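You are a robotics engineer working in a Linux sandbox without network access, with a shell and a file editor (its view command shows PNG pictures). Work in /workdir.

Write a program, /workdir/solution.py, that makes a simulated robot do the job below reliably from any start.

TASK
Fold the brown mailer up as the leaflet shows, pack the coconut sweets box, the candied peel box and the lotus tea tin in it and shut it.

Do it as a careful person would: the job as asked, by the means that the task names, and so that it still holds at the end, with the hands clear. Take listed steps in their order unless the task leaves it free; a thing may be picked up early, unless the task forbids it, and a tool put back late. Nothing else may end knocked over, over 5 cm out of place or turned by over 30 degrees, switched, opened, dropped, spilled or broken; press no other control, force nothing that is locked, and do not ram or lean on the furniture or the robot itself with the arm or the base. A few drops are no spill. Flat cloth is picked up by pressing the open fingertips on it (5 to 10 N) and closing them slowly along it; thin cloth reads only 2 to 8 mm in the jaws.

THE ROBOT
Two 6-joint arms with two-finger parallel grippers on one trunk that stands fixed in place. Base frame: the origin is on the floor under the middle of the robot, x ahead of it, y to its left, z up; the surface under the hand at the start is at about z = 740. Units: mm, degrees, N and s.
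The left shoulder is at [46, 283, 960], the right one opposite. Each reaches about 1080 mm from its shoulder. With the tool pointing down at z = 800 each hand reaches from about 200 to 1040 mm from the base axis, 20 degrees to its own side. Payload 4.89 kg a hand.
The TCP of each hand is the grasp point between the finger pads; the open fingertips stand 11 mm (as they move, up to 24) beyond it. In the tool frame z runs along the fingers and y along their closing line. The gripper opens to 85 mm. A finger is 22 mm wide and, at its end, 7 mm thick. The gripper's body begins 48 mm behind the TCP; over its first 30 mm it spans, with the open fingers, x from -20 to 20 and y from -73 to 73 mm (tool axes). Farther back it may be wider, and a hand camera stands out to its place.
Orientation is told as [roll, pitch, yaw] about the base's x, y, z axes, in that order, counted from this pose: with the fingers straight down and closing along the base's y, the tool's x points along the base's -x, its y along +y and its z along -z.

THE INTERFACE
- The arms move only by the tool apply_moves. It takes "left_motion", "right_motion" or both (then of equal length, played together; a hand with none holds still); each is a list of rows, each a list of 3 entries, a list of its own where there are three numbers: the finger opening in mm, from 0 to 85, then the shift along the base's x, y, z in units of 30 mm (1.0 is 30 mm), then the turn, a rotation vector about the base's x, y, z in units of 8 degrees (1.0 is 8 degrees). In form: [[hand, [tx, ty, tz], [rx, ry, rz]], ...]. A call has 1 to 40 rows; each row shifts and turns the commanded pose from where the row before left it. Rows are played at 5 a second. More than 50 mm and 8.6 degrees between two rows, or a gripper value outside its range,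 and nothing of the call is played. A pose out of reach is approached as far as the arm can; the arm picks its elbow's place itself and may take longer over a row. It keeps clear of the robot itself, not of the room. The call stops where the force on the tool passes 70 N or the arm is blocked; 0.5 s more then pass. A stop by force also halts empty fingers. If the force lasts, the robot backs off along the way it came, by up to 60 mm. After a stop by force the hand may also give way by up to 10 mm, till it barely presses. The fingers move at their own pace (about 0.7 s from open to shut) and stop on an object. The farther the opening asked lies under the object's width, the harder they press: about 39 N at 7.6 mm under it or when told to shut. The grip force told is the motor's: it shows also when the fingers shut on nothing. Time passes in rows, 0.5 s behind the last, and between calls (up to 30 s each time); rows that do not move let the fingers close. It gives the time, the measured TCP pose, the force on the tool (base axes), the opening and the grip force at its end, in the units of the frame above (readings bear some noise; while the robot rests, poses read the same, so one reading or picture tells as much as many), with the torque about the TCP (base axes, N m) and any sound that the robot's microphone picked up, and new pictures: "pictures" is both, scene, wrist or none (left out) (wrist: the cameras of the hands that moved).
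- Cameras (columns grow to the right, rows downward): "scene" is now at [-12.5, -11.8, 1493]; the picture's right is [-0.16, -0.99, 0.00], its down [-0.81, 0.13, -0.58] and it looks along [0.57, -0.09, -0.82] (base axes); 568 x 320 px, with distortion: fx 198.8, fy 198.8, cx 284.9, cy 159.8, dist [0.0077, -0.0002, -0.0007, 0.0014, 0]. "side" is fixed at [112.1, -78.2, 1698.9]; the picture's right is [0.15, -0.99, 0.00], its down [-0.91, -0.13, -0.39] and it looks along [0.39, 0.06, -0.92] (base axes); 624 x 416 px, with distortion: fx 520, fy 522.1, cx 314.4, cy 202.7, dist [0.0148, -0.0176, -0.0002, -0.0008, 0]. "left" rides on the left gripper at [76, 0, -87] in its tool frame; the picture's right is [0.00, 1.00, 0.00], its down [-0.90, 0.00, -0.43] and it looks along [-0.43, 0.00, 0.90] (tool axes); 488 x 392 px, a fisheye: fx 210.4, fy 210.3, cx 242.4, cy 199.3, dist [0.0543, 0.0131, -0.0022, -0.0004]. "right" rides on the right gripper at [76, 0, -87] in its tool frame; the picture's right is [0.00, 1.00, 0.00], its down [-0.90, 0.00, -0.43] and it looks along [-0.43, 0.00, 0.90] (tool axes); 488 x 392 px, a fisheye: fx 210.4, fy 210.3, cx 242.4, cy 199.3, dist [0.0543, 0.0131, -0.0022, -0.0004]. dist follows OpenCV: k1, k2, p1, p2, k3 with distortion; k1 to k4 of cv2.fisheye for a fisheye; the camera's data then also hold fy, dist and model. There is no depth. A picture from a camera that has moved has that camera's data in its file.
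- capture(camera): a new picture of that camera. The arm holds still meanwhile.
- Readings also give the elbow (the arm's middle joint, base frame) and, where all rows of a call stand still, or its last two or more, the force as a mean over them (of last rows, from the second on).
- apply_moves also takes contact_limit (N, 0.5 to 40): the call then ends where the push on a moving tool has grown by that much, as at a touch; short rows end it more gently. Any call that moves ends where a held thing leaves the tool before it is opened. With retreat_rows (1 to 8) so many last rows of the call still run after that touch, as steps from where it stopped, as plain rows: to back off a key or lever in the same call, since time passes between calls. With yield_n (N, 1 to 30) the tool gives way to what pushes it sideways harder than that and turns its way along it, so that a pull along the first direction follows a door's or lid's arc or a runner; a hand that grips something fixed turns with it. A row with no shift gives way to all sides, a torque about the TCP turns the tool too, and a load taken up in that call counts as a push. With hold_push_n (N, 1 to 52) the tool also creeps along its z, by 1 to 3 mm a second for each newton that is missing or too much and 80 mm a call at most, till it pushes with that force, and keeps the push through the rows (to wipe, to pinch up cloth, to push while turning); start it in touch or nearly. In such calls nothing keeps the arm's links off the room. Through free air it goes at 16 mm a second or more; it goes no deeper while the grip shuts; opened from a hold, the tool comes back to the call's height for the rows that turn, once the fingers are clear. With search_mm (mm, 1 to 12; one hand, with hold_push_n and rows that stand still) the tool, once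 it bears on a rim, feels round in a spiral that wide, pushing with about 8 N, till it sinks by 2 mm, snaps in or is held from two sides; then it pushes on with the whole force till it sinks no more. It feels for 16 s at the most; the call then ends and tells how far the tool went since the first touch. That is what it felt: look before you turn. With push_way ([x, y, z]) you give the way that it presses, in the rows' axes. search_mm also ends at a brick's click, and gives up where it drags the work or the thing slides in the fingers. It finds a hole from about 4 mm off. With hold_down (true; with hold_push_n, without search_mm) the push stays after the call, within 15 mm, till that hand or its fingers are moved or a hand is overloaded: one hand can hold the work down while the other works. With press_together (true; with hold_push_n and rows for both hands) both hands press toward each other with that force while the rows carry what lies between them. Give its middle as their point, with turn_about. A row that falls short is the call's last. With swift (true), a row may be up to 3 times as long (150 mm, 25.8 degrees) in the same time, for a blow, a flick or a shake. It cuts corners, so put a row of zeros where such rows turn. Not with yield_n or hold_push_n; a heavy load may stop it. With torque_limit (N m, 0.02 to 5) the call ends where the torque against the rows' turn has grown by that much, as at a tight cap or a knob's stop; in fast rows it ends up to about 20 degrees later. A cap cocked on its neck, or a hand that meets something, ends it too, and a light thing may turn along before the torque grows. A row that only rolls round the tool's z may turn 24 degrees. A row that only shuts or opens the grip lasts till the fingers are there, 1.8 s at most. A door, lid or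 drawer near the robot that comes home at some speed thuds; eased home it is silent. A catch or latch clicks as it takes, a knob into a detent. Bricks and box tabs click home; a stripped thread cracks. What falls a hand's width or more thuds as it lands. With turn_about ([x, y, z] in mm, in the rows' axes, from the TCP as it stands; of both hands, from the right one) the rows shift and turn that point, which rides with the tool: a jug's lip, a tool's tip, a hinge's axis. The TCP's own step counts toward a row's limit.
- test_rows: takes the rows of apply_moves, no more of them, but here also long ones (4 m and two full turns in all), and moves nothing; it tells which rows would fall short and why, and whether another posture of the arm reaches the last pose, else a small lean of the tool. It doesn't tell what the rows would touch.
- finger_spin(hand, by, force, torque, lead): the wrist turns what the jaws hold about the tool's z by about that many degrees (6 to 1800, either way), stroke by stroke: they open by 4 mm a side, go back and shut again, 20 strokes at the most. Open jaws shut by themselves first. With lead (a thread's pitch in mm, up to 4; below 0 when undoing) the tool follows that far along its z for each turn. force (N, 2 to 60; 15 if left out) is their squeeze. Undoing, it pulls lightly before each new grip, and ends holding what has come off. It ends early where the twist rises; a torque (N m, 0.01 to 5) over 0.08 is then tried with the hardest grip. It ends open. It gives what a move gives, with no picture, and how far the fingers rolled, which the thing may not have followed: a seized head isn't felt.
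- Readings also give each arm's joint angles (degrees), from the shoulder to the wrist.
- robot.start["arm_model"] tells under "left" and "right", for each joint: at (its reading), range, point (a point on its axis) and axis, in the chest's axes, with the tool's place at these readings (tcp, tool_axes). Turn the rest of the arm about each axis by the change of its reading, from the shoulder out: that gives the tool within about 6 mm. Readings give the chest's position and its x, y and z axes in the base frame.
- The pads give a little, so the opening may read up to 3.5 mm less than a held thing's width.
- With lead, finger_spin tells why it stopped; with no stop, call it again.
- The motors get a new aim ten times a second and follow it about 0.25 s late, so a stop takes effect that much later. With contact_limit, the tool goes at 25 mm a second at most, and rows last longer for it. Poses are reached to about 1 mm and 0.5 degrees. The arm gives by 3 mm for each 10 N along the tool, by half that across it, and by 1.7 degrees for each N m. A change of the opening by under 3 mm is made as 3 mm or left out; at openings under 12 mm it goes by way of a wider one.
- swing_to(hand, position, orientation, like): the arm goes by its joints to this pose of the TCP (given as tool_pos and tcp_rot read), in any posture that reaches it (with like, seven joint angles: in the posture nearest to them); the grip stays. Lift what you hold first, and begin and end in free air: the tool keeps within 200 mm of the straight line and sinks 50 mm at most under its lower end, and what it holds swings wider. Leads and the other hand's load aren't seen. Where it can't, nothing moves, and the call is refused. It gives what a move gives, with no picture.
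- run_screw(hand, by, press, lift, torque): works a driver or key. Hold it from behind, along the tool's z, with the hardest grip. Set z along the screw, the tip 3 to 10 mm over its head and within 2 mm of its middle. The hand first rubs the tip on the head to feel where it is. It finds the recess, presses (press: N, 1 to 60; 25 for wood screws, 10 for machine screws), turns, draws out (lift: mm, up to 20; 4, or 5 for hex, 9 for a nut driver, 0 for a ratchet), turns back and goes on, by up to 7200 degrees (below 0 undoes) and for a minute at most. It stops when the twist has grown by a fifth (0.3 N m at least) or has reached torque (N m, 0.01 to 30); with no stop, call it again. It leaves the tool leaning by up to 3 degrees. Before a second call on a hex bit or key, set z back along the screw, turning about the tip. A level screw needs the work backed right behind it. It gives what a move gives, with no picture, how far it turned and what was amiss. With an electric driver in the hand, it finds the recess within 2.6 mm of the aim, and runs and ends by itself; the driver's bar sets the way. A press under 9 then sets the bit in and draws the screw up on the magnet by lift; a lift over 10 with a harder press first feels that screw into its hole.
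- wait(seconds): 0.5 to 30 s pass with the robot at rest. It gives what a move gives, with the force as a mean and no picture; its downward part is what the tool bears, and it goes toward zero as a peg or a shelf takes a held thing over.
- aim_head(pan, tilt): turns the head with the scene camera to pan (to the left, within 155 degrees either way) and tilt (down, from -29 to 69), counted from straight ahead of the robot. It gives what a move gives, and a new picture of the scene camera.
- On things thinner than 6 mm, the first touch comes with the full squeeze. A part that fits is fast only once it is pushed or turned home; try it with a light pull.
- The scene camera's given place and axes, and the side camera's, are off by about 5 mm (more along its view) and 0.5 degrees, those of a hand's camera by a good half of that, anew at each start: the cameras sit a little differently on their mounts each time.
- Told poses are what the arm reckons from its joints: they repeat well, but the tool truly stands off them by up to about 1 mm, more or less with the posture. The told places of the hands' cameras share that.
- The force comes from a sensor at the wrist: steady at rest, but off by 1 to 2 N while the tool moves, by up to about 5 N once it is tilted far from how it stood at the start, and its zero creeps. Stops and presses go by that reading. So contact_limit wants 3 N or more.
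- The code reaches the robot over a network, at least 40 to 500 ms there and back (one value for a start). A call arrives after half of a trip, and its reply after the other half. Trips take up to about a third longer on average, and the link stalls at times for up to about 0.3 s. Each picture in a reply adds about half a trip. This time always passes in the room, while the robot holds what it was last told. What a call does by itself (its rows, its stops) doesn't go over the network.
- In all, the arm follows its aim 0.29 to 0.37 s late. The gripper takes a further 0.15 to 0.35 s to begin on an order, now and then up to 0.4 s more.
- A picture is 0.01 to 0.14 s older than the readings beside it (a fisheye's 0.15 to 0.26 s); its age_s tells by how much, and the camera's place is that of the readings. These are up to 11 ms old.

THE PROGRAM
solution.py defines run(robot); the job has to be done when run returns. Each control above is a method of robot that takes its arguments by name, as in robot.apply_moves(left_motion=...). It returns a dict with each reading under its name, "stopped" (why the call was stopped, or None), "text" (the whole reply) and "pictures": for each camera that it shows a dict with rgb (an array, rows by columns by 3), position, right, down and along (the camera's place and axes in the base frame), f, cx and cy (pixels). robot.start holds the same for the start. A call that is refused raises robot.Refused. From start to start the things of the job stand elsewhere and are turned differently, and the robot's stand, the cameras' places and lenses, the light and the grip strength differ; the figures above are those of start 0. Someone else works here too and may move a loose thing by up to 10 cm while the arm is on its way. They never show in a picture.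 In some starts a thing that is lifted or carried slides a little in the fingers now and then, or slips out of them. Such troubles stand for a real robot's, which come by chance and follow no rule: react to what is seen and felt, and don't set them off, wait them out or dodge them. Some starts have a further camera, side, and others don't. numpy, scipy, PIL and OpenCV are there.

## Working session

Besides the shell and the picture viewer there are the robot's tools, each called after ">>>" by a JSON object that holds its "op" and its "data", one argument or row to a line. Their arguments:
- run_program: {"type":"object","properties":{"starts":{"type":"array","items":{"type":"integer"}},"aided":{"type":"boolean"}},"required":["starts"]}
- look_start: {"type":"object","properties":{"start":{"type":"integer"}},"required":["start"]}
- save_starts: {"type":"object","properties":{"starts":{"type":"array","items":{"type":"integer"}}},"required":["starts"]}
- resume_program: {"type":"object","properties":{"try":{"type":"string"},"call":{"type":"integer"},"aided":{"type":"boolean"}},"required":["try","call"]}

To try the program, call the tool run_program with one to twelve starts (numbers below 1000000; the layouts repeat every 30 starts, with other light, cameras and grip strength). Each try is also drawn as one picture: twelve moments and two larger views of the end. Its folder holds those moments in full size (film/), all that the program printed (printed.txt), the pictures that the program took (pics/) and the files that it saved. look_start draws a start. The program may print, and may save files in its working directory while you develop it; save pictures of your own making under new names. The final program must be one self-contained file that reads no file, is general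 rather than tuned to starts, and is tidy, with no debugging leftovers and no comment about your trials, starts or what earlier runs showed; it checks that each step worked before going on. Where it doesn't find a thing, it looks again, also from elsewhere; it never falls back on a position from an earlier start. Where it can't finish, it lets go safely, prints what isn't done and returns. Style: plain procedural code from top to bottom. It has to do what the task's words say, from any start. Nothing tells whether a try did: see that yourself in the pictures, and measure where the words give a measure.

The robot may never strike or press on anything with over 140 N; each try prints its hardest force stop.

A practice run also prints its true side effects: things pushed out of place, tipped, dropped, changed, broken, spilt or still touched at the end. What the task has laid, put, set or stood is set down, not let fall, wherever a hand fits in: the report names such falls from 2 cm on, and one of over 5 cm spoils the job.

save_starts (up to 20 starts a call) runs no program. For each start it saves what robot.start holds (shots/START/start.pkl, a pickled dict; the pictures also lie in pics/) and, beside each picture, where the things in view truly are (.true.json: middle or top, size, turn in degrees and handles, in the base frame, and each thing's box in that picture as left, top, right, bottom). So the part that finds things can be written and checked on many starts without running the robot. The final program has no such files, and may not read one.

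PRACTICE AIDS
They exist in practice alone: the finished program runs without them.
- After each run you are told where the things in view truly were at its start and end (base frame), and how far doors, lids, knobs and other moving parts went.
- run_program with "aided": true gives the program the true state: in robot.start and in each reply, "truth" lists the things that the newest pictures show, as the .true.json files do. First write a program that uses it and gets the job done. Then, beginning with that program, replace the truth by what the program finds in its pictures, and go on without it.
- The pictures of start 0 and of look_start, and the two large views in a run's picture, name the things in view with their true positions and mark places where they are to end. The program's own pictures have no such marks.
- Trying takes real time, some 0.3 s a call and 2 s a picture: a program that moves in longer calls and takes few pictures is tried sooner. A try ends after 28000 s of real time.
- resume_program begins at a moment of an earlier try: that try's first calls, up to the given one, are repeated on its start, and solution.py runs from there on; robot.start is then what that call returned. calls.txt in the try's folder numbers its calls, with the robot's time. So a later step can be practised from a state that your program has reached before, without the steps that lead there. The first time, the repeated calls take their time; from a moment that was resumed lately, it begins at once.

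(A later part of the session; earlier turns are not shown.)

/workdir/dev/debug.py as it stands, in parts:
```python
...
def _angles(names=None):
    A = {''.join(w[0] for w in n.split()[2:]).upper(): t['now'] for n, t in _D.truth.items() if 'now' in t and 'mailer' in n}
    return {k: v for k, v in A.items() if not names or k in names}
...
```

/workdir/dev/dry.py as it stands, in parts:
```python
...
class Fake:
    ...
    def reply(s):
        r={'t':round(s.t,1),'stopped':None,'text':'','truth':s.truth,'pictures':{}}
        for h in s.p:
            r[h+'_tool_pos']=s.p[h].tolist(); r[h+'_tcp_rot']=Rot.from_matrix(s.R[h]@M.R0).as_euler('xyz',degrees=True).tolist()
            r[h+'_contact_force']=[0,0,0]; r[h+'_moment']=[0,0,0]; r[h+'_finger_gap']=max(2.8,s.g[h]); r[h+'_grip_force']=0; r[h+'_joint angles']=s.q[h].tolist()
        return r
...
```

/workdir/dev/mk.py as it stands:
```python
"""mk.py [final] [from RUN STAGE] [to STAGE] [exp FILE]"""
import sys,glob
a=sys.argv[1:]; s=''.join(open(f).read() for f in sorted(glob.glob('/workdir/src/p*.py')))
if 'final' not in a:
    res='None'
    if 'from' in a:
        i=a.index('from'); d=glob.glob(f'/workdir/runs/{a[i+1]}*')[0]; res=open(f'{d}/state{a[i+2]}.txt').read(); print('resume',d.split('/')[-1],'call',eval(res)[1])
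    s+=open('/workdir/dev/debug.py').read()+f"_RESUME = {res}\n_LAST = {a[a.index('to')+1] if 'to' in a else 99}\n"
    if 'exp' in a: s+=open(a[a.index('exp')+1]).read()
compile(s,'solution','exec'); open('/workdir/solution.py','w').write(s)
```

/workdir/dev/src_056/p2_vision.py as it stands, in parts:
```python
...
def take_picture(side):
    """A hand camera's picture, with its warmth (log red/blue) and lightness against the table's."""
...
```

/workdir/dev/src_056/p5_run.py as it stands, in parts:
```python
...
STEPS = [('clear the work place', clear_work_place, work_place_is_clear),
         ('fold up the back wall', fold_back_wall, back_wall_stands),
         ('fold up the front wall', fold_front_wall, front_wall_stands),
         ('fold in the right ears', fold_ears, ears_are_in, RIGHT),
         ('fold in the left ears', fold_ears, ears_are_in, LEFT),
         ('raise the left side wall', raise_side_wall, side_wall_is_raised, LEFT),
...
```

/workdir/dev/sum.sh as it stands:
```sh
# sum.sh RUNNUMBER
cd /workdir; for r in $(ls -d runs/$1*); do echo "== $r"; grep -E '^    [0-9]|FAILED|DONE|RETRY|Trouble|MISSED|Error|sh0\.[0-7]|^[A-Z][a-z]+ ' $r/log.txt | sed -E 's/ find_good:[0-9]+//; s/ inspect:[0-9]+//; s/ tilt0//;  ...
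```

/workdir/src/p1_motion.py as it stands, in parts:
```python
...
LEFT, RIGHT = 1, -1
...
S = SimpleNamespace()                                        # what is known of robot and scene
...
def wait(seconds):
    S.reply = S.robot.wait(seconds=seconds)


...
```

>>> {"op": "run_program", "data": {
  "starts": [45,57,60,62,63,64,65,66],
  "aided": true
}}

```text
start 45: the program ran to its end; ended at 723 s after 403 calls; force stops 0; side effects: none; picture: runs/058_start45/film.png
truly, at the start (base frame, mm): brown mailer middle [419.0, 3.0, 741.0], turned -67.0 degrees; coconut sweets box middle [457.0, 258.0, 751.0], turned -75.0 degrees; brown mailer inside top [423.0, 5.0, 743.0], turned -67.0 degrees; candied peel box middle [618.0, -170.0, 750.0], turned -152.0 degrees; lotus tea tin middle [481.0, -275.0, 752.0], turned 102.0 degrees; filter housing middle [601.0, -378.0, 807.0], turned -90.0 degrees; filter housing middle [496.0, -378.0, 807.0], turned -90.0 degrees; bamboo tray middle [563.0, 466.0, 750.0], turned -90.0 degrees; brown mailer tuck flap middle [622.0, 88.0, 741.0], turned to -0.0 degrees (shut 90.0, open 0.0); leaflet middle [796.0, 571.0, 873.0], turned -90.0 degrees; brown mailer left lid wing middle [518.0, 154.0, 741.0], turned to 0.0 degrees (shut 90.0, open 0.0); yellow end piece middle [571.0, -458.0, 747.0], turned -90.0 degrees; leaflet middle [797.0, 6.0, 873.0], turned -89.0 degrees; filter housing middle [391.0, -378.0, 807.0], turned -90.0 degrees; brown mailer right inner wall middle [488.0, -162.0, 741.0], turned to 0.0 degrees (shut 90.0, open 0.0); brown mailer lid middle [557.0, 61.0, 741.0], turned to -0.0 degrees (shut 90.0, open 0.0)
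truly, at the end (base frame, mm): brown mailer middle [511.0, 8.0, 741.0], turned -85.0 degrees; coconut sweets box middle [511.0, 61.0, 754.0], turned 1.0 degrees; brown mailer inside top [515.0, 9.0, 743.0], turned -85.0 degrees; candied peel box middle [515.0, 3.0, 753.0], turned -176.0 degrees; lotus tea tin middle [534.0, -44.0, 755.0], turned 154.0 degrees; brown mailer left wall top middle [504.0, 98.0, 795.0], turned to 88.9 degrees (shut 90.0, open 0.0); brown mailer right wall top middle [518.0, -81.0, 794.0], turned to 92.0 degrees (shut 90.0, open 0.0); brown mailer left lid wing middle [505.0, 89.0, 773.0], turned to 94.6 degrees (shut 90.0, open 0.0); brown mailer left outer wall middle [503.0, 102.0, 768.0], turned to 89.5 degrees (shut 90.0, open 0.0); brown mailer right lid wing middle [518.0, -72.0, 773.0], turned to 94.7 degrees (shut 90.0, open 0.0); brown mailer right outer wall middle [519.0, -85.0, 768.0], turned to 89.5 degrees (shut 90.0, open 0.0); brown mailer left inner wall middle [504.0, 95.0, 769.0], turned to 90.4 degrees (shut 90.0, open 0.0); brown mailer left back ear middle [531.0, 100.0, 766.0], turned to 89.4 degrees (shut 90.0, open 0.0); brown mailer right inner wall middle [518.0, -78.0, 769.0], turned to 87.3 degrees (shut 90.0, open 0.0); brown mailer right front ear middle [490.0, -84.0, 767.0], turned to 89.4 degrees (shut 90.0, open 0.0); brown mailer right back ear middle [545.0, -79.0, 766.0], turned to 89.4 degrees (shut 90.0, open 0.0)
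truly, parts that move: brown mailer tuck flap turns from 90 (shut) to 0 (open) degrees: -0 at the start, -0.1 to 115.2 on the way, 88.1 at the end; brown mailer left lid wing turns from 90 (shut) to 0 (open) degrees: 0 at the start, -3.4 to 160.7 on the way, 94.6 at the end; brown mailer right inner wall turns from 90 (shut) to 0 (open) degrees: 0 at the start, -0.1 to 109.4 on the way, 87.3 at the end; brown mailer lid turns from 90 (shut) to 0 (open) degrees: -0 at the start, -17.8 to 91.5 on the way, 91.4 at the end; brown mailer right lid wing turns from 90 (shut) to 0 (open) degrees: 0 at the start, 0 to 160.7 on the way, 94.7 at the end; brown mailer right back ear turns from 90 (shut) to 0 (open) degrees: 0 at the start, -21.4 to 139.4 on the way, 89.4 at the end; brown mailer right wall top turns from 90 (shut) to 0 (open) degrees: -0 at the start, -0 to 99 on the way, 92 at the end; brown mailer right outer wall turns from 90 (shut) to 0 (open) degrees: -0 at the start, -0 to 90.4 on the way, 89.5 at the end

start 57: the program ran to its end; ended at 774 s after 398 calls; force stops 0; side effects: none; picture: runs/058_start57/film.png
truly, at the start (base frame, mm): brown mailer middle [500.0, -18.0, 741.0], turned -84.0 degrees; coconut sweets box middle [670.0, 196.0, 751.0], turned -147.0 degrees; brown mailer inside top [504.0, -17.0, 743.0], turned -84.0 degrees; candied peel box middle [649.0, -286.0, 750.0], turned -164.0 degrees; lotus tea tin middle [698.0, -179.0, 752.0], turned 126.0 degrees; filter housing middle [651.0, -378.0, 807.0], turned -90.0 degrees; filter housing middle [546.0, -378.0, 807.0], turned -90.0 degrees; brown mailer left inner wall middle [481.0, 160.0, 741.0], turned to -0.0 degrees (shut 90.0, open 0.0); brown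 mailer left wall top middle [484.0, 131.0, 741.0], turned to -0.0 degrees (shut 90.0, open 0.0); brown mailer left back ear middle [562.0, 101.0, 741.0], turned to 0.0 degrees (shut 90.0, open 0.0); brown mailer left outer wall middle [488.0, 102.0, 741.0], turned to -0.0 degrees (shut 90.0, open 0.0); filter housing middle [441.0, -378.0, 807.0], turned -90.0 degrees; yellow end piece middle [621.0, -458.0, 747.0], turned -90.0 degrees; brown mailer left lid wing middle [639.0, 99.0, 741.0], turned to 0.0 degrees (shut 90.0, open 0.0); brown mailer left front ear middle [415.0, 85.0, 741.0], turned to -0.0 degrees (shut 90.0, open 0.0); yellow end piece middle [531.0, -458.0, 747.0], turned -90.0 degrees
truly, at the end (base frame, mm): brown mailer middle [511.0, 12.0, 741.0], turned -86.0 degrees; coconut sweets box middle [509.0, 65.0, 754.0], turned -176.0 degrees; brown mailer inside top [515.0, 13.0, 743.0], turned -86.0 degrees; candied peel box middle [517.0, 8.0, 753.0], turned -176.0 degrees; lotus tea tin middle [533.0, -39.0, 755.0], turned 158.0 degrees; brown mailer left wall top middle [505.0, 102.0, 794.0], turned to 93.9 degrees (shut 90.0, open 0.0); brown mailer right wall top middle [518.0, -78.0, 795.0], turned to 88.2 degrees (shut 90.0, open 0.0); brown mailer left lid wing middle [506.0, 93.0, 773.0], turned to 93.3 degrees (shut 90.0, open 0.0); brown mailer left outer wall middle [504.0, 106.0, 768.0], turned to 89.5 degrees (shut 90.0, open 0.0); brown mailer left back ear middle [532.0, 104.0, 766.0], turned to 89.4 degrees (shut 90.0, open 0.0); brown mailer left inner wall middle [505.0, 99.0, 768.0], turned to 85.3 degrees (shut 90.0, open 0.0); brown mailer right lid wing middle [518.0, -68.0, 773.0], turned to 95.0 degrees (shut 90.0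, open 0.0); brown mailer right outer wall middle [518.0, -81.0, 768.0], turned to 89.5 degrees (shut 90.0, open 0.0); brown mailer right inner wall middle [518.0, -74.0, 769.0], turned to 91.0 degrees (shut 90.0, open 0.0); brown mailer right front ear middle [490.0, -80.0, 767.0], turned to 89.4 degrees (shut 90.0, open 0.0); brown mailer left front ear middle [476.0, 100.0, 767.0], turned to 89.4 degrees (shut 90.0, open 0.0)
truly, parts that move: brown mailer left inner wall turns from 90 (shut) to 0 (open) degrees: -0 at the start, -0 to 102.3 on the way, 85.3 at the end; brown mailer left wall top turns from 90 (shut) to 0 (open) degrees: -0 at the start, -0.6 to 94.3 on the way, 93.9 at the end; brown mailer left back ear turns from 90 (shut) to 0 (open) degrees: 0 at the start, -26.1 to 143.7 on the way, 89.4 at the end; brown mailer left outer wall turns from 90 (shut) to 0 (open) degrees: -0 at the start, -0.2 to 90.4 on the way, 89.5 at the end; brown mailer left lid wing turns from 90 (shut) to 0 (open) degrees: 0 at the start, -1.3 to 158.2 on the way, 93.3 at the end; brown mailer left front ear turns from 90 (shut) to 0 (open) degrees: -0 at the start, -10.2 to 140.6 on the way, 89.4 at the end; brown mailer right lid wing turns from 90 (shut) to 0 (open) degrees: 0 at the start, 0 to 161 on the way, 95 at the end; brown mailer right back ear turns from 90 (shut) to 0 (open) degrees: 0 at the start, -26.1 to 141.9 on the way, 89.4 at the end

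start 60: the program ran to its end; ended at 672 s after 350 calls; force stops 0; side effects: none; picture: runs/058_start60/film.png
truly, at the start (base frame, mm): brown mailer middle [441.0, -40.0, 741.0], turned -87.0 degrees; coconut sweets box middle [439.0, 266.0, 751.0], turned -151.0 degrees; brown mailer inside top [445.0, -40.0, 743.0], turned -87.0 degrees; candied peel box middle [508.0, -287.0, 750.0], turned 49.0 degrees; lotus tea tin middle [658.0, -246.0, 752.0], turned 50.0 degrees; filter housing middle [496.0, -378.0, 807.0], turned -90.0 degrees; filter housing middle [601.0, -378.0, 807.0], turned -90.0 degrees; filter housing middle [391.0, -378.0, 807.0], turned -90.0 degrees; yellow end piece middle [571.0, -458.0, 747.0], turned -90.0 degrees; yellow end piece middle [481.0, -458.0, 747.0], turned -90.0 degrees; brown mailer left inner wall middle [432.0, 138.0, 741.0], turned to -0.0 degrees (shut 90.0, open 0.0); brown mailer left back ear middle [509.0, 74.0, 741.0], turned to 0.0 degrees (shut 90.0, open 0.0); brown mailer left wall top middle [433.0, 109.0, 741.0], turned to -0.0 degrees (shut 90.0, open 0.0); brown mailer left lid wing middle [585.0, 68.0, 741.0], turned to 0.0 degrees (shut 90.0, open 0.0); brown mailer left outer wall middle [435.0, 80.0, 741.0], turned to -0.0 degrees (shut 90.0, open 0.0); yellow end piece middle [391.0, -458.0, 747.0], turned -90.0 degrees
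truly, at the end (base frame, mm): brown mailer middle [516.0, 7.0, 741.0], turned -84.0 degrees; coconut sweets box middle [514.0, 60.0, 754.0], turned -177.0 degrees; brown mailer inside top [520.0, 8.0, 743.0], turned -84.0 degrees; candied peel box middle [522.0, 3.0, 753.0], turned -174.0 degrees; lotus tea tin middle [538.0, -44.0, 755.0], turned 52.0 degrees; brown mailer right wall top middle [525.0, -82.0, 794.0], turned to 92.7 degrees (shut 90.0, open 0.0); brown mailer left wall top middle [507.0, 97.0, 794.0], turned to 92.2 degrees (shut 90.0, open 0.0); brown mailer right lid wing middle [525.0, -74.0, 773.0], turned to 91.8 degrees (shut 90.0, open 0.0); brown mailer right outer wall middle [525.0, -86.0, 768.0], turned to 89.5 degrees (shut 90.0, open 0.0); brown mailer left lid wing middle [509.0, 88.0, 773.0], turned to 94.5 degrees (shut 90.0, open 0.0); brown mailer left outer wall middle [507.0, 100.0, 768.0], turned to 89.5 degrees (shut 90.0, open 0.0); brown mailer right inner wall middle [525.0, -79.0, 768.0], turned to 86.5 degrees (shut 90.0, open 0.0); brown mailer right front ear middle [497.0, -85.0, 767.0], turned to 89.4 degrees (shut 90.0, open 0.0); brown mailer left inner wall middle [507.0, 93.0, 769.0], turned to 87.0 degrees (shut 90.0, open 0.0); brown mailer left back ear middle [534.0, 100.0, 766.0], turned to 89.4 degrees (shut 90.0, open 0.0); brown mailer right back ear middle [552.0, -80.0, 766.0], turned to 89.4 degrees (shut 90.0, open 0.0)
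truly, parts that move: brown mailer left inner wall turns from 90 (shut) to 0 (open) degrees: -0 at the start, -0 to 101.4 on the way, 87 at the end; brown mailer left back ear turns from 90 (shut) to 0 (open) degrees: 0 at the start, -25.3 to 139.8 on the way, 89.4 at the end; brown mailer left wall top turns from 90 (shut) to 0 (open) degrees: -0 at the start, -0.6 to 93.6 on the way, 92.2 at the end; brown mailer left lid wing turns from 90 (shut) to 0 (open) degrees: 0 at the start, -1.2 to 160.4 on the way, 94.5 at the end; brown mailer left outer wall turns from 90 (shut) to 0 (open) degrees: -0 at the start, -0.1 to 90.4 on the way, 89.5 at the end; brown mailer right lid wing turns from 90 (shut) to 0 (open) degrees: 0 at the start, 0 to 155.9 on the way, 91.8 at the end; brown mailer right back ear turns from 90 (shut) to 0 (open) degrees: 0 at the start, -25.3 to 143.7 on the way, 89.4 at the end; brown mailer tuck flap turns from 90 (shut) to 0 (open) degrees: -0 at the start, -0 to 116.8 on the way, 88 at the end

start 62: the program ran to its end; ended at 800 s after 372 calls; force stops 0; side effects: none; picture: runs/058_start62/film.png
truly, at the start (base frame, mm): brown mailer middle [437.0, -68.0, 741.0], turned -75.0 degrees; coconut sweets box middle [488.0, 207.0, 751.0], turned 172.0 degrees; brown mailer inside top [441.0, -67.0, 743.0], turned -75.0 degrees; candied peel box middle [516.0, -347.0, 750.0], turned -107.0 degrees; lotus tea tin middle [630.0, -291.0, 752.0], turned -49.0 degrees; filter housing middle [496.0, -428.0, 807.0], turned -90.0 degrees; filter housing middle [391.0, -428.0, 807.0], turned -90.0 degrees; filter housing middle [601.0, -428.0, 807.0], turned -90.0 degrees; brown mailer left lid wing middle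 [556.0, 68.0, 741.0], turned to 0.0 degrees (shut 90.0, open 0.0); yellow end piece middle [481.0, -508.0, 747.0], turned -90.0 degrees; brown mailer left back ear middle [480.0, 58.0, 741.0], turned to 0.0 degrees (shut 90.0, open 0.0); yellow end piece middle [391.0, -508.0, 747.0], turned -90.0 degrees; yellow end piece middle [571.0, -508.0, 747.0], turned -90.0 degrees; brown mailer lid middle [581.0, -30.0, 741.0], turned to -0.0 degrees (shut 90.0, open 0.0); brown mailer right inner wall middle [482.0, -241.0, 741.0], turned to 0.0 degrees (shut 90.0, open 0.0); brown mailer tuck flap middle [649.0, -12.0, 741.0], turned to -0.0 degrees (shut 90.0, open 0.0)
truly, at the end (base frame, mm): brown mailer middle [512.0, -44.0, 741.0], turned -87.0 degrees; coconut sweets box middle [512.0, 8.0, 754.0], turned 180.0 degrees; brown mailer inside top [516.0, -43.0, 743.0], turned -87.0 degrees; candied peel box middle [515.0, -49.0, 753.0], turned 3.0 degrees; lotus tea tin middle [534.0, -97.0, 755.0], turned -42.0 degrees; brown mailer left wall top middle [507.0, 46.0, 794.0], turned to 94.5 degrees (shut 90.0, open 0.0); brown mailer right wall top middle [516.0, -134.0, 794.0], turned to 91.9 degrees (shut 90.0, open 0.0); brown mailer left lid wing middle [508.0, 37.0, 773.0], turned to 94.5 degrees (shut 90.0, open 0.0); brown mailer left outer wall middle [507.0, 50.0, 768.0], turned to 89.5 degrees (shut 90.0, open 0.0); brown mailer left inner wall middle [507.0, 43.0, 768.0], turned to 84.7 degrees (shut 90.0, open 0.0); brown mailer left back ear middle [534.0, 48.0, 766.0], turned to 89.4 degrees (shut 90.0, open 0.0); brown mailer right lid wing middle [516.0, -124.0, 773.0], turned to 95.2 degrees (shut 90.0, open 0.0); brown mailer right outer wall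 middle [516.0, -137.0, 768.0], turned to 89.5 degrees (shut 90.0, open 0.0); brown mailer right inner wall middle [516.0, -130.0, 769.0], turned to 87.4 degrees (shut 90.0, open 0.0); brown mailer left front ear middle [479.0, 45.0, 767.0], turned to 89.4 degrees (shut 90.0, open 0.0); brown mailer right front ear middle [488.0, -135.0, 767.0], turned to 89.4 degrees (shut 90.0, open 0.0)
truly, parts that move: brown mailer left lid wing turns from 90 (shut) to 0 (open) degrees: 0 at the start, 0 to 159.9 on the way, 94.5 at the end; brown mailer left back ear turns from 90 (shut) to 0 (open) degrees: 0 at the start, -24.6 to 143.9 on the way, 89.4 at the end; brown mailer lid turns from 90 (shut) to 0 (open) degrees: -0 at the start, -17.8 to 91.4 on the way, 91.4 at the end; brown mailer right inner wall turns from 90 (shut) to 0 (open) degrees: 0 at the start, 0 to 99.4 on the way, 87.4 at the end; brown mailer tuck flap turns from 90 (shut) to 0 (open) degrees: -0 at the start, -0 to 118 on the way, 88.2 at the end; brown mailer right lid wing turns from 90 (shut) to 0 (open) degrees: 0 at the start, 0 to 161.1 on the way, 95.2 at the end; brown mailer right back ear turns from 90 (shut) to 0 (open) degrees: 0 at the start, -24.6 to 141.4 on the way, 89.4 at the end; brown mailer back wall turns from 90 (shut) to 0 (open) degrees: -0 at the start, -0 to 146.8 on the way, 91.4 at the end

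start 63: the program ran to its end; ended at 750 s after 367 calls; force stops 0; side effects: none; picture: runs/058_start63/film.png
truly, at the start (base frame, mm): brown mailer middle [436.0, -34.0, 741.0], turned -87.0 degrees; coconut sweets box middle [430.0, 232.0, 751.0], turned 162.0 degrees; brown mailer inside top [440.0, -34.0, 743.0], turned -87.0 degrees; candied peel box middle [538.0, -273.0, 750.0], turned 38.0 degrees; lotus tea tin middle [631.0, -343.0, 752.0], turned -36.0 degrees; filter housing middle [496.0, -428.0, 807.0], turned -90.0 degrees; filter housing middle [601.0, -428.0, 807.0], turned -90.0 degrees; filter housing middle [391.0, -428.0, 807.0], turned -90.0 degrees; yellow end piece middle [571.0, -508.0, 747.0], turned -90.0 degrees; yellow end piece middle [481.0, -508.0, 747.0], turned -90.0 degrees; yellow end piece middle [391.0, -508.0, 747.0], turned -90.0 degrees; brown mailer left back ear middle [505.0, 80.0, 741.0], turned to 0.0 degrees (shut 90.0, open 0.0); brown mailer left lid wing middle [581.0, 74.0, 741.0], turned to 0.0 degrees (shut 90.0, open 0.0); brown mailer left wall top middle [429.0, 116.0, 741.0], turned to -0.0 degrees (shut 90.0, open 0.0); brown mailer left inner wall middle [428.0, 145.0, 741.0], turned to -0.0 degrees (shut 90.0, open 0.0); brown mailer left outer wall middle [431.0, 86.0, 741.0], turned to -0.0 degrees (shut 90.0, open 0.0)
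truly, at the end (base frame, mm): brown mailer middle [512.0, -40.0, 741.0], turned -86.0 degrees; coconut sweets box middle [512.0, 13.0, 754.0], turned 179.0 degrees; brown mailer inside top [516.0, -40.0, 743.0], turned -86.0 degrees; candied peel box middle [518.0, -44.0, 753.0], turned 4.0 degrees; lotus tea tin middle [535.0, -92.0, 755.0], turned 32.0 degrees; brown mailer left wall top middle [505.0, 50.0, 794.0], turned to 92.2 degrees (shut 90.0, open 0.0); brown mailer right wall top middle [519.0, -130.0, 795.0], turned to 89.4 degrees (shut 90.0, open 0.0); brown mailer left lid wing middle [507.0, 40.0, 773.0], turned to 95.4 degrees (shut 90.0, open 0.0); brown mailer left outer wall middle [505.0, 53.0, 768.0], turned to 89.5 degrees (shut 90.0, open 0.0); brown mailer right lid wing middle [519.0, -121.0, 773.0], turned to 93.3 degrees (shut 90.0, open 0.0); brown mailer right outer wall middle [519.0, -133.0, 768.0], turned to 89.5 degrees (shut 90.0, open 0.0); brown mailer left inner wall middle [505.0, 46.0, 769.0], turned to 87.0 degrees (shut 90.0, open 0.0); brown mailer left back ear middle [532.0, 52.0, 766.0], turned to 89.4 degrees (shut 90.0, open 0.0); brown mailer right inner wall middle [518.0, -126.0, 769.0], turned to 89.8 degrees (shut 90.0, open 0.0); brown mailer right front ear middle [490.0, -132.0, 767.0], turned to 89.4 degrees (shut 90.0, open 0.0); brown mailer left front ear middle [477.0, 48.0, 767.0], turned to 89.4 degrees (shut 90.0, open 0.0)
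truly, parts that move: brown mailer left back ear turns from 90 (shut) to 0 (open) degrees: 0 at the start, -25.3 to 143.7 on the way, 89.4 at the end; brown mailer left lid wing turns from 90 (shut) to 0 (open) degrees: 0 at the start, 0 to 161.6 on the way, 95.4 at the end; brown mailer left wall top turns from 90 (shut) to 0 (open) degrees: -0 at the start, -0.6 to 96.1 on the way, 92.2 at the end; brown mailer left inner wall turns from 90 (shut) to 0 (open) degrees: -0 at the start, -0 to 100.2 on the way, 87 at the end; brown mailer left outer wall turns from 90 (shut) to 0 (open) degrees: -0 at the start, -0.5 to 90.5 on the way, 89.5 at the end; brown mailer right lid wing turns from 90 (shut) to 0 (open) degrees: 0 at the start, 0 to 159 on the way, 93.3 at the end; brown mailer right back ear turns from 90 (shut) to 0 (open) degrees: 0 at the start, -25.3 to 140.6 on the way, 89.4 at the end; brown mailer tuck flap turns from 90 (shut) to 0 (open) degrees: -0 at the start, -0 to 116.7 on the way, 88.1 at the end

start 64: the program ran to its end; ended at 683 s after 359 calls; force stops 0; side effects: none; picture: runs/058_start64/film.png
truly, at the start (base frame, mm): brown mailer middle [426.0, -11.0, 741.0], turned -93.0 degrees; coconut sweets box middle [383.0, 274.0, 751.0], turned 78.0 degrees; brown mailer inside top [430.0, -11.0, 743.0], turned -93.0 degrees; candied peel box middle [526.0, -206.0, 750.0], turned -59.0 degrees; lotus tea tin middle [625.0, -181.0, 752.0], turned -54.0 degrees; filter housing middle [496.0, -328.0, 807.0], turned -90.0 degrees; filter housing middle [601.0, -328.0, 807.0], turned -90.0 degrees; brown mailer left back ear middle [506.0, 96.0, 741.0], turned to 0.0 degrees (shut 90.0, open 0.0); brown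 mailer left lid wing middle [581.0, 82.0, 741.0], turned to 0.0 degrees (shut 90.0, open 0.0); brown mailer left inner wall middle [435.0, 168.0, 741.0], turned to -0.0 degrees (shut 90.0, open 0.0); brown mailer left wall top middle [434.0, 139.0, 741.0], turned to -0.0 degrees (shut 90.0, open 0.0); filter housing middle [391.0, -328.0, 807.0], turned -90.0 degrees; brown mailer left outer wall middle [432.0, 109.0, 741.0], turned to -0.0 degrees (shut 90.0, open 0.0); brown mailer right back ear middle [494.0, -126.0, 741.0], turned to 0.0 degrees (shut 90.0, open 0.0); brown mailer right lid wing middle [570.0, -120.0, 741.0], turned to 0.0 degrees (shut 90.0, open 0.0); brown mailer back wall middle [501.0, -15.0, 741.0], turned to -0.0 degrees (shut 90.0, open 0.0)
truly, at the end (base frame, mm): brown mailer middle [512.0, 60.0, 741.0], turned -85.0 degrees; coconut sweets box middle [515.0, 111.0, 754.0], turned -11.0 degrees; brown mailer inside top [516.0, 60.0, 743.0], turned -85.0 degrees; candied peel box middle [515.0, 54.0, 753.0], turned 5.0 degrees; lotus tea tin middle [536.0, 8.0, 755.0], turned -50.0 degrees; brown mailer left wall top middle [505.0, 149.0, 794.0], turned to 94.5 degrees (shut 90.0, open 0.0); brown mailer right wall top middle [520.0, -30.0, 794.0], turned to 93.0 degrees (shut 90.0, open 0.0); brown mailer left lid wing middle [506.0, 141.0, 773.0], turned to 92.2 degrees (shut 90.0, open 0.0); brown mailer left outer wall middle [504.0, 153.0, 768.0], turned to 89.5 degrees (shut 90.0, open 0.0); brown mailer right lid wing middle [520.0, -20.0, 773.0], turned to 95.0 degrees (shut 90.0, open 0.0); brown mailer right outer wall middle [520.0, -34.0, 768.0], turned to 89.5 degrees (shut 90.0, open 0.0); brown mailer left back ear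 middle [532.0, 152.0, 766.0], turned to 89.4 degrees (shut 90.0, open 0.0); brown mailer left inner wall middle [505.0, 146.0, 768.0], turned to 84.7 degrees (shut 90.0, open 0.0); brown mailer right inner wall middle [520.0, -27.0, 768.0], turned to 86.2 degrees (shut 90.0, open 0.0); brown mailer right front ear middle [492.0, -33.0, 767.0], turned to 89.4 degrees (shut 90.0, open 0.0); brown mailer right back ear middle [547.0, -28.0, 766.0], turned to 89.4 degrees (shut 90.0, open 0.0)
truly, parts that move: brown mailer left back ear turns from 90 (shut) to 0 (open) degrees: 0 at the start, -23.9 to 143.9 on the way, 89.4 at the end; brown mailer left lid wing turns from 90 (shut) to 0 (open) degrees: 0 at the start, 0 to 159.6 on the way, 92.2 at the end; brown mailer left inner wall turns from 90 (shut) to 0 (open) degrees: -0 at the start, -0 to 101.6 on the way, 84.7 at the end; brown mailer left wall top turns from 90 (shut) to 0 (open) degrees: -0 at the start, -0.6 to 94.8 on the way, 94.5 at the end; brown mailer left outer wall turns from 90 (shut) to 0 (open) degrees: -0 at the start, -0.4 to 90.5 on the way, 89.5 at the end; brown mailer right back ear turns from 90 (shut) to 0 (open) degrees: 0 at the start, -23.9 to 143.1 on the way, 89.4 at the end; brown mailer right lid wing turns from 90 (shut) to 0 (open) degrees: 0 at the start, 0 to 161.5 on the way, 95 at the end; brown mailer back wall turns from 90 (shut) to 0 (open) degrees: -0 at the start, -0 to 146.6 on the way, 91.3 at the end

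start 65: the program ran to its end; ended at 769 s after 396 calls; force stops 0; side effects: none; picture: runs/058_start65/film.png
truly, at the start (base frame, mm): brown mailer middle [478.0, -116.0, 741.0], turned -96.0 degrees; coconut sweets box middle [617.0, 169.0, 751.0], turned 107.0 degrees; brown mailer inside top [482.0, -116.0, 743.0], turned -96.0 degrees; candied peel box middle [678.0, -331.0, 750.0], turned 175.0 degrees; lotus tea tin middle [728.0, -256.0, 752.0], turned 7.0 degrees; filter housing middle [596.0, -428.0, 807.0], turned -90.0 degrees; filter housing middle [701.0, -428.0, 807.0], turned -90.0 degrees; filter housing middle [491.0, -428.0, 807.0], turned -90.0 degrees; yellow end piece middle [671.0, -508.0, 747.0], turned -90.0 degrees; yellow end piece middle [581.0, -508.0, 747.0], turned -90.0 degrees; brown mailer right lid wing middle [617.0, -232.0, 741.0], turned to 0.0 degrees (shut 90.0, open 0.0); brown mailer right back ear middle [540.0, -234.0, 741.0], turned to 0.0 degrees (shut 90.0, open 0.0); yellow end piece middle [491.0, -508.0, 747.0], turned -90.0 degrees; brown mailer right inner wall middle [460.0, -294.0, 741.0], turned to 0.0 degrees (shut 90.0, open 0.0); brown mailer right wall top middle [463.0, -265.0, 741.0], turned to 0.0 degrees (shut 90.0, open 0.0); brown mailer right outer wall middle [466.0, -235.0, 741.0], turned to -0.0 degrees (shut 90.0, open 0.0)
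truly, at the end (base frame, mm): brown mailer middle [529.0, -38.0, 741.0], turned -86.0 degrees; coconut sweets box middle [531.0, 13.0, 754.0], turned 178.0 degrees; brown mailer inside top [533.0, -38.0, 743.0], turned -86.0 degrees; candied peel box middle [535.0, -44.0, 753.0], turned -178.0 degrees; lotus tea tin middle [551.0, -92.0, 755.0], turned 14.0 degrees; brown mailer left wall top middle [523.0, 52.0, 794.0], turned to 92.8 degrees (shut 90.0, open 0.0); brown mailer right wall top middle [535.0, -128.0, 794.0], turned to 90.8 degrees (shut 90.0, open 0.0); brown mailer left lid wing middle [525.0, 42.0, 773.0], turned to 94.7 degrees (shut 90.0, open 0.0); brown mailer left outer wall middle [523.0, 55.0, 768.0], turned to 89.5 degrees (shut 90.0, open 0.0); brown mailer right lid wing middle [535.0, -119.0, 773.0], turned to 93.5 degrees (shut 90.0, open 0.0); brown mailer right outer wall middle [535.0, -132.0, 768.0], turned to 89.5 degrees (shut 90.0, open 0.0); brown mailer left inner wall middle [524.0, 48.0, 768.0], turned to 86.5 degrees (shut 90.0, open 0.0); brown mailer left back ear middle [551.0, 53.0, 766.0], turned to 89.4 degrees (shut 90.0, open 0.0); brown mailer right inner wall middle [535.0, -125.0, 769.0], turned to 88.4 degrees (shut 90.0, open 0.0); brown mailer right front ear middle [507.0, -130.0, 767.0], turned to 89.4 degrees (shut 90.0, open 0.0); brown mailer left front ear middle [495.0, 50.0, 767.0], turned to 89.4 degrees (shut 90.0, open 0.0)
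truly, parts that move: brown mailer right lid wing turns from 90 (shut) to 0 (open) degrees: 0 at the start, 0 to 158.6 on the way, 93.5 at the end; brown mailer right back ear turns from 90 (shut) to 0 (open) degrees: 0 at the start, -25.5 to 141.7 on the way, 89.4 at the end; brown mailer right inner wall turns from 90 (shut) to 0 (open) degrees: 0 at the start, 0 to 109.9 on the way, 88.4 at the end; brown mailer right wall top turns from 90 (shut) to 0 (open) degrees: 0 at the start, 0 to 99.1 on the way, 90.8 at the end; brown mailer right outer wall turns from 90 (shut) to 0 (open) degrees: -0 at the start, -0 to 90.5 on the way, 89.5 at the end; brown mailer lid turns from 90 (shut) to 0 (open) degrees: -0 at the start, -18.4 to 91.4 on the way, 91.4 at the end; brown mailer tuck flap turns from 90 (shut) to 0 (open) degrees: -0 at the start, -0 to 118.1 on the way, 88.2 at the end; brown mailer back wall turns from 90 (shut) to 0 (open) degrees: -0 at the start, -0 to 147.1 on the way, 91.4 at the end

start 66: the program ran to its end; ended at 712 s after 397 calls; force stops 0; side effects: none; picture: runs/058_start66/film.png
truly, at the start (base frame, mm): brown mailer middle [481.0, 16.0, 741.0], turned -79.0 degrees; coconut sweets box middle [619.0, 238.0, 751.0], turned 33.0 degrees; brown mailer inside top [485.0, 16.0, 743.0], turned -79.0 degrees; candied peel box middle [592.0, -221.0, 750.0], turned -162.0 degrees; lotus tea tin middle [674.0, -158.0, 752.0], turned -1.0 degrees; filter housing middle [546.0, -378.0, 807.0], turned -90.0 degrees; filter housing middle [651.0, -378.0, 807.0], turned -90.0 degrees; brown mailer left lid wing middle [608.0, 144.0, 741.0], turned to 0.0 degrees (shut 90.0, open 0.0); brown mailer left back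 ear middle [531.0, 139.0, 741.0], turned to 0.0 degrees (shut 90.0, open 0.0); filter housing middle [441.0, -378.0, 807.0], turned -90.0 degrees; brown mailer right inner wall middle [516.0, -160.0, 741.0], turned to 0.0 degrees (shut 90.0, open 0.0); brown mailer left outer wall middle [457.0, 133.0, 741.0], turned to -0.0 degrees (shut 90.0, open 0.0); brown mailer left wall top middle [451.0, 163.0, 741.0], turned to -0.0 degrees (shut 90.0, open 0.0); brown mailer left inner wall middle [445.0, 191.0, 741.0], turned to -0.0 degrees (shut 90.0, open 0.0); brown mailer lid middle [627.0, 45.0, 741.0], turned to -0.0 degrees (shut 90.0, open 0.0); brown mailer right wall top middle [510.0, -131.0, 741.0], turned to -0.0 degrees (shut 90.0, open 0.0)
truly, at the end (base frame, mm): brown mailer middle [505.0, 9.0, 741.0], turned -85.0 degrees; coconut sweets box middle [504.0, 60.0, 754.0], turned 3.0 degrees; brown mailer inside top [509.0, 9.0, 743.0], turned -85.0 degrees; candied peel box middle [510.0, 3.0, 753.0], turned -175.0 degrees; lotus tea tin middle [530.0, -44.0, 755.0], turned -6.0 degrees; brown mailer left wall top middle [497.0, 98.0, 794.0], turned to 94.4 degrees (shut 90.0, open 0.0); brown mailer right wall top middle [514.0, -81.0, 794.0], turned to 91.8 degrees (shut 90.0, open 0.0); brown mailer left lid wing middle [499.0, 89.0, 773.0], turned to 93.7 degrees (shut 90.0, open 0.0); brown mailer left outer wall middle [497.0, 102.0, 768.0], turned to 89.5 degrees (shut 90.0, open 0.0); brown mailer left back ear middle [524.0, 101.0, 766.0], turned to 89.4 degrees (shut 90.0, open 0.0); brown mailer right lid wing middle [514.0, -71.0, 773.0], turned to 95.3 degrees (shut 90.0, open 0.0); brown mailer right outer wall middle [514.0, -85.0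, 768.0], turned to 89.5 degrees (shut 90.0, open 0.0); brown mailer left inner wall middle [497.0, 95.0, 768.0], turned to 84.8 degrees (shut 90.0, open 0.0); brown mailer right inner wall middle [513.0, -78.0, 769.0], turned to 87.4 degrees (shut 90.0, open 0.0); brown mailer right front ear middle [486.0, -84.0, 767.0], turned to 89.4 degrees (shut 90.0, open 0.0); brown mailer right back ear middle [541.0, -79.0, 766.0], turned to 89.4 degrees (shut 90.0, open 0.0)
truly, parts that move: brown mailer left lid wing turns from 90 (shut) to 0 (open) degrees: 0 at the start, -0.4 to 159.2 on the way, 93.7 at the end; brown mailer left back ear turns from 90 (shut) to 0 (open) degrees: 0 at the start, -25.2 to 143.6 on the way, 89.4 at the end; brown mailer right inner wall turns from 90 (shut) to 0 (open) degrees: 0 at the start, 0 to 110 on the way, 87.4 at the end; brown mailer left outer wall turns from 90 (shut) to 0 (open) degrees: -0 at the start, -0.3 to 90.5 on the way, 89.5 at the end; brown mailer left wall top turns from 90 (shut) to 0 (open) degrees: -0 at the start, -0.5 to 94.9 on the way, 94.4 at the end; brown mailer left inner wall turns from 90 (shut) to 0 (open) degrees: -0 at the start, -0 to 109.3 on the way, 84.8 at the end; brown mailer lid turns from 90 (shut) to 0 (open) degrees: -0 at the start, -17.6 to 91.4 on the way, 91.4 at the end; brown mailer right wall top turns from 90 (shut) to 0 (open) degrees: -0 at the start, -0 to 98.7 on the way, 91.8 at the end
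```

```bash
cd /workdir && H=12 sh dev/sum.sh 058
```

```text
== runs/058_start45
DONE LLW=95 RLW=95 box[1,0],0 LID (91.4, 88.1) t 722.4
== runs/058_start57
    0 MOVED 296 pick_up:1056<move_aside:1115 candied [-17.0, 55.0, 0.0] tilt 0
While trying to pack the candied peel box: the candied peel box does not sit right in the jaws.
  cand 309 is_packed sc0.00 at[-50,69],15 err(-171.8,310.9,-1) z10 MISSED
  cand 313 is_packed sc0.01 at[-50,6],15 err(-172.4,247.9,-1) z10 MISSED
RETRY is_packed ('candied peel box',) 318 box[0,0],1
DONE LLW=93 RLW=95 box[-1,-1],-0 LID (91.4, 88.2) t 773.0
== runs/058_start60
DONE LLW=94 RLW=92 box[-1,-1],-0 LID (91.5, 88.0) t 671.9
== runs/058_start62
  look 115 hold_at sh0.72 moved(0.5,0.0,-0.1) err(0.3,-0.5,-0.4) 
DONE LLW=94 RLW=95 box[0,1],0 LID (91.4, 88.2) t 799.0
== runs/058_start63
  look 115 hold_at sh0.76 moved(-0.0,0.4,0.0) err(0.1,1.5,0.3) 
  look 207 side_wall_is_raised sh0.79 moved(0.7,0.1,0.4) err(0.5,0.4,0.7) ROW=50 RWT=40 RIW=8
DONE LLW=95 RLW=93 box[0,0],-0 LID (91.4, 88.1) t 748.9
== runs/058_start64
DONE LLW=92 RLW=95 box[-1,1],0 LID (91.4, 88.0) t 682.7
== runs/058_start65
    0 MOVED 35 pick_up:1056<move_aside:1115 coconut [-27.0, -55.0, 0.0] tilt 0
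    0 MOVED 36 pick_up:1057<move_aside:1115 coconut [-13.0, -27.0, 0.0] tilt 0
While trying to clear the work place: the coconut sweets box does not sit right in the jaws.
RETRY work_place_is_clear () 49  box[0,0],0
DONE LLW=95 RLW=94 box[0,1],1 LID (91.4, 88.2) t 768.1
== runs/058_start66
    0 MOVED 245 pick_up:1056<pack:1162 lotus t [9.0, 52.0, 0.0] tilt 0
    0 MOVED 246 pick_up:1057<pack:1162 lotus t [6.0, 31.0, 0.0] tilt 0
While trying to pack the lotus tea tin: the lotus tea tin does not sit right in the jaws.
  lotu 258 is_packed sc0.00 at[-50,-87],-0 err(-234.3,62.2,0) z12 MISSED
  lotu 262 is_packed sc0.00 at[-50,-15],-0 err(-234.1,134.2,0) z12 MISSED
RETRY is_packed ('lotus tea tin',) 267 LWT=95 box[-1,0],0
DONE LLW=94 RLW=95 box[-1,1],-0 LID (91.4, 88.1) t 712.2
17:22
```

```bash
cd /workdir && cat > dev/e2.py <<'EOF'

def _long_wait():
    for _ in range(4):
        wait(30); take_picture(LEFT); take_picture(RIGHT); print('WAITED', S.reply['t'], _angles(('L', 'TF', 'LWT', 'RWT', 'LOW', 'ROW')))
STEPS.append(('wait', _long_wait, lambda: True))
EOF
python3 dev/mk.py from 058_start64 17 exp dev/e2.py; awk 'length>110{print FILENAME":"FNR": "length}' src/*.py | wc -l;  awk 'length>118{print FILENAME":"FNR": "length}' src/*.py; python3 -m pyflakes --version 2>&1 | head -1
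```

```text
resume 058_start64 call 343
36
src/p2_vision.py:94: 123
src/p2_vision.py:97: 122
src/p2_vision.py:148: 128
src/p2_vision.py:294: 119
src/p3_steps.py:206: 123
src/p3_steps.py:369: 119
src/p3_steps.py:372: 120
src/p4_goods.py:24: 119
src/p4_goods.py:74: 120
src/p4_goods.py:139: 124
python3.13: No module named pyflakes
```

>>> {"op": "resume_program", "data": {
  "try": "058_start64",
  "call": 343,
  "aided": true
}}

```text
start 64: the program ran to its end; ended at 807 s after 28 calls; force stops 0; side effects: none; picture: runs/059_start64/film.png
truly, at the start (base frame, mm): brown mailer middle [426.0, -11.0, 741.0], turned -93.0 degrees; coconut sweets box middle [383.0, 274.0, 751.0], turned 78.0 degrees; brown mailer inside top [430.0, -11.0, 743.0], turned -93.0 degrees; candied peel box middle [526.0, -206.0, 750.0], turned -59.0 degrees; lotus tea tin middle [625.0, -181.0, 752.0], turned -54.0 degrees; filter housing middle [496.0, -328.0, 807.0], turned -90.0 degrees; filter housing middle [601.0, -328.0, 807.0], turned -90.0 degrees; brown mailer left back ear middle [506.0, 96.0, 741.0], turned to 0.0 degrees (shut 90.0, open 0.0); brown mailer left lid wing middle [581.0, 82.0, 741.0], turned to 0.0 degrees (shut 90.0, open 0.0); brown mailer left inner wall middle [435.0, 168.0, 741.0], turned to -0.0 degrees (shut 90.0, open 0.0); brown mailer left wall top middle [434.0, 139.0, 741.0], turned to -0.0 degrees (shut 90.0, open 0.0); filter housing middle [391.0, -328.0, 807.0], turned -90.0 degrees; brown mailer left outer wall middle [432.0, 109.0, 741.0], turned to -0.0 degrees (shut 90.0, open 0.0); brown mailer right back ear middle [494.0, -126.0, 741.0], turned to 0.0 degrees (shut 90.0, open 0.0); brown mailer right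 lid wing middle [570.0, -120.0, 741.0], turned to 0.0 degrees (shut 90.0, open 0.0); brown mailer back wall middle [501.0, -15.0, 741.0], turned to -0.0 degrees (shut 90.0, open 0.0)
truly, at the end (base frame, mm): brown mailer middle [512.0, 59.0, 741.0], turned -85.0 degrees; coconut sweets box middle [515.0, 111.0, 754.0], turned -12.0 degrees; brown mailer inside top [516.0, 60.0, 743.0], turned -85.0 degrees; candied peel box middle [515.0, 54.0, 753.0], turned 5.0 degrees; lotus tea tin middle [535.0, 8.0, 755.0], turned -50.0 degrees; brown mailer left wall top middle [504.0, 149.0, 794.0], turned to 94.5 degrees (shut 90.0, open 0.0); brown mailer right wall top middle [519.0, -30.0, 794.0], turned to 93.0 degrees (shut 90.0, open 0.0); brown mailer left lid wing middle [506.0, 141.0, 773.0], turned to 92.0 degrees (shut 90.0, open 0.0); brown mailer left outer wall middle [504.0, 153.0, 768.0], turned to 89.5 degrees (shut 90.0, open 0.0); brown mailer right lid wing middle [519.0, -21.0, 773.0], turned to 95.0 degrees (shut 90.0, open 0.0); brown mailer right outer wall middle [520.0, -34.0, 768.0], turned to 89.5 degrees (shut 90.0, open 0.0); brown mailer left back ear middle [532.0, 152.0, 766.0], turned to 89.4 degrees (shut 90.0, open 0.0); brown mailer left inner wall middle [505.0, 146.0, 768.0], turned to 84.7 degrees (shut 90.0, open 0.0); brown mailer right inner wall middle [519.0, -27.0, 768.0], turned to 86.2 degrees (shut 90.0, open 0.0); brown mailer right front ear middle [491.0, -33.0, 767.0], turned to 89.4 degrees (shut 90.0, open 0.0); brown mailer left front ear middle [476.0, 147.0, 767.0], turned to 89.4 degrees (shut 90.0, open 0.0)
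truly, parts that move: brown mailer left back ear turns from 90 (shut) to 0 (open) degrees: 0 at the start, -23.9 to 143.9 on the way, 89.4 at the end; brown mailer left lid wing turns from 90 (shut) to 0 (open) degrees: 0 at the start, 0 to 159.6 on the way, 92 at the end; brown mailer left inner wall turns from 90 (shut) to 0 (open) degrees: -0 at the start, -0 to 101.6 on the way, 84.7 at the end; brown mailer left wall top turns from 90 (shut) to 0 (open) degrees: -0 at the start, -0.6 to 94.8 on the way, 94.5 at the end; brown mailer left outer wall turns from 90 (shut) to 0 (open) degrees: -0 at the start, -0.4 to 90.5 on the way, 89.5 at the end; brown mailer right back ear turns from 90 (shut) to 0 (open) degrees: 0 at the start, -23.9 to 143.1 on the way, 89.4 at the end; brown mailer right lid wing turns from 90 (shut) to 0 (open) degrees: 0 at the start, 0 to 161.5 on the way, 95 at the end; brown mailer back wall turns from 90 (shut) to 0 (open) degrees: -0 at the start, -0 to 146.6 on the way, 91.3 at the end
```

```bash
cd /workdir && cat runs/059*/log.txt | cut -c1-200
```

```text
STAGE 17 shut the lid call 343 t=637.4
  look 359 lid_is_shut sh1.00 moved(0.8,-0.5,5.3) err(0.2,-0.3,-0.4) L=90 TF=86
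STAGE 18 wait call 359 t=682.3
WAITED 713.6 {'LWT': 94.5, 'RWT': 93.0, 'LOW': 89.5, 'ROW': 89.5}
WAITED 744.5 {'LWT': 94.5, 'RWT': 93.0, 'LOW': 89.5, 'ROW': 89.5}
WAITED 775.4 {'LWT': 94.5, 'RWT': 93.0, 'LOW': 89.5, 'ROW': 89.5}
WAITED 806.3 {'LWT': 94.5, 'RWT': 93.0, 'LOW': 89.5, 'ROW': 89.5}
DONE LBE=89 LFE=89 LIW=85 LLW=92 LOW=90 LWT=94 RFE=89 RIW=86 RLW=95 ROW=90 RWT=93 box[0,0],0 LID (91.4, 88.1) t 806.3
```

View /workdir/runs/058_start64/film.png

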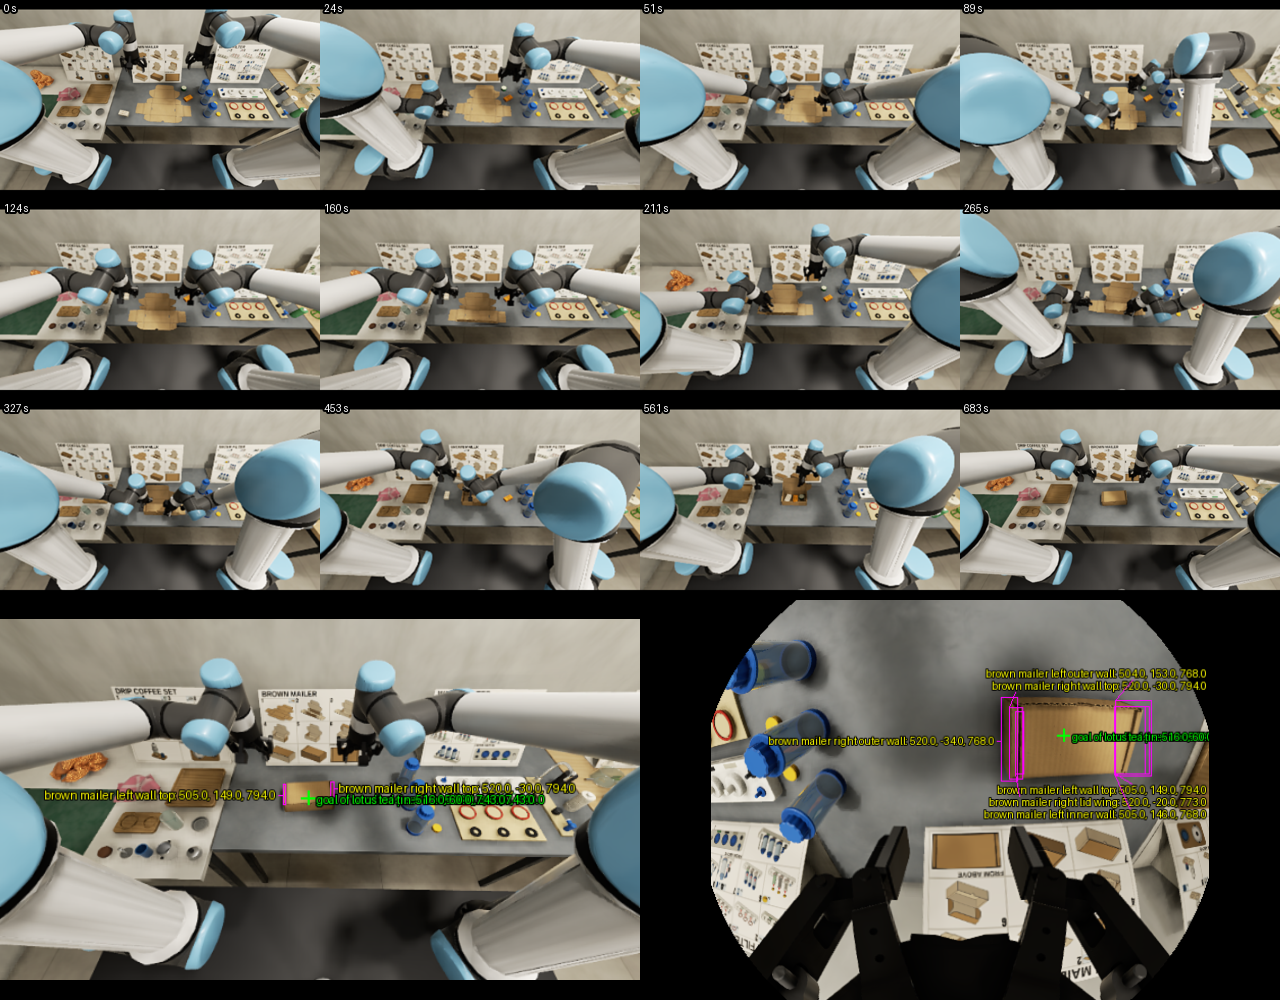

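```bash
cd /workdir && ls runs/058_start64/film runs/058_start64/pics | head -40; ls v | head -30; cat runs/058_start64/printed.txt | head
```

```text
runs/058_start64/film:
00_0s.png
01_24s.png
02_51s.png
03_89s.png
04_124s.png
05_160s.png
06_211s.png
07_265s.png
08_327s.png
09_453s.png
10_561s.png
11_683s.png

runs/058_start64/pics:
000_left.json
000_left.png
000_right.json
000_right.png
000_scene.json
000_scene.png
000_side.json
000_side.png
003_left.json
003_left.png
004_right.json
004_right.png
008_left.json
008_left.png
009_right.json
009_right.png
012_left.json
012_left.png
013_right.json
013_right.png
017_left.json
017_left.png
018_right.json
018_right.png
022_left.json
a.png
b.png
```

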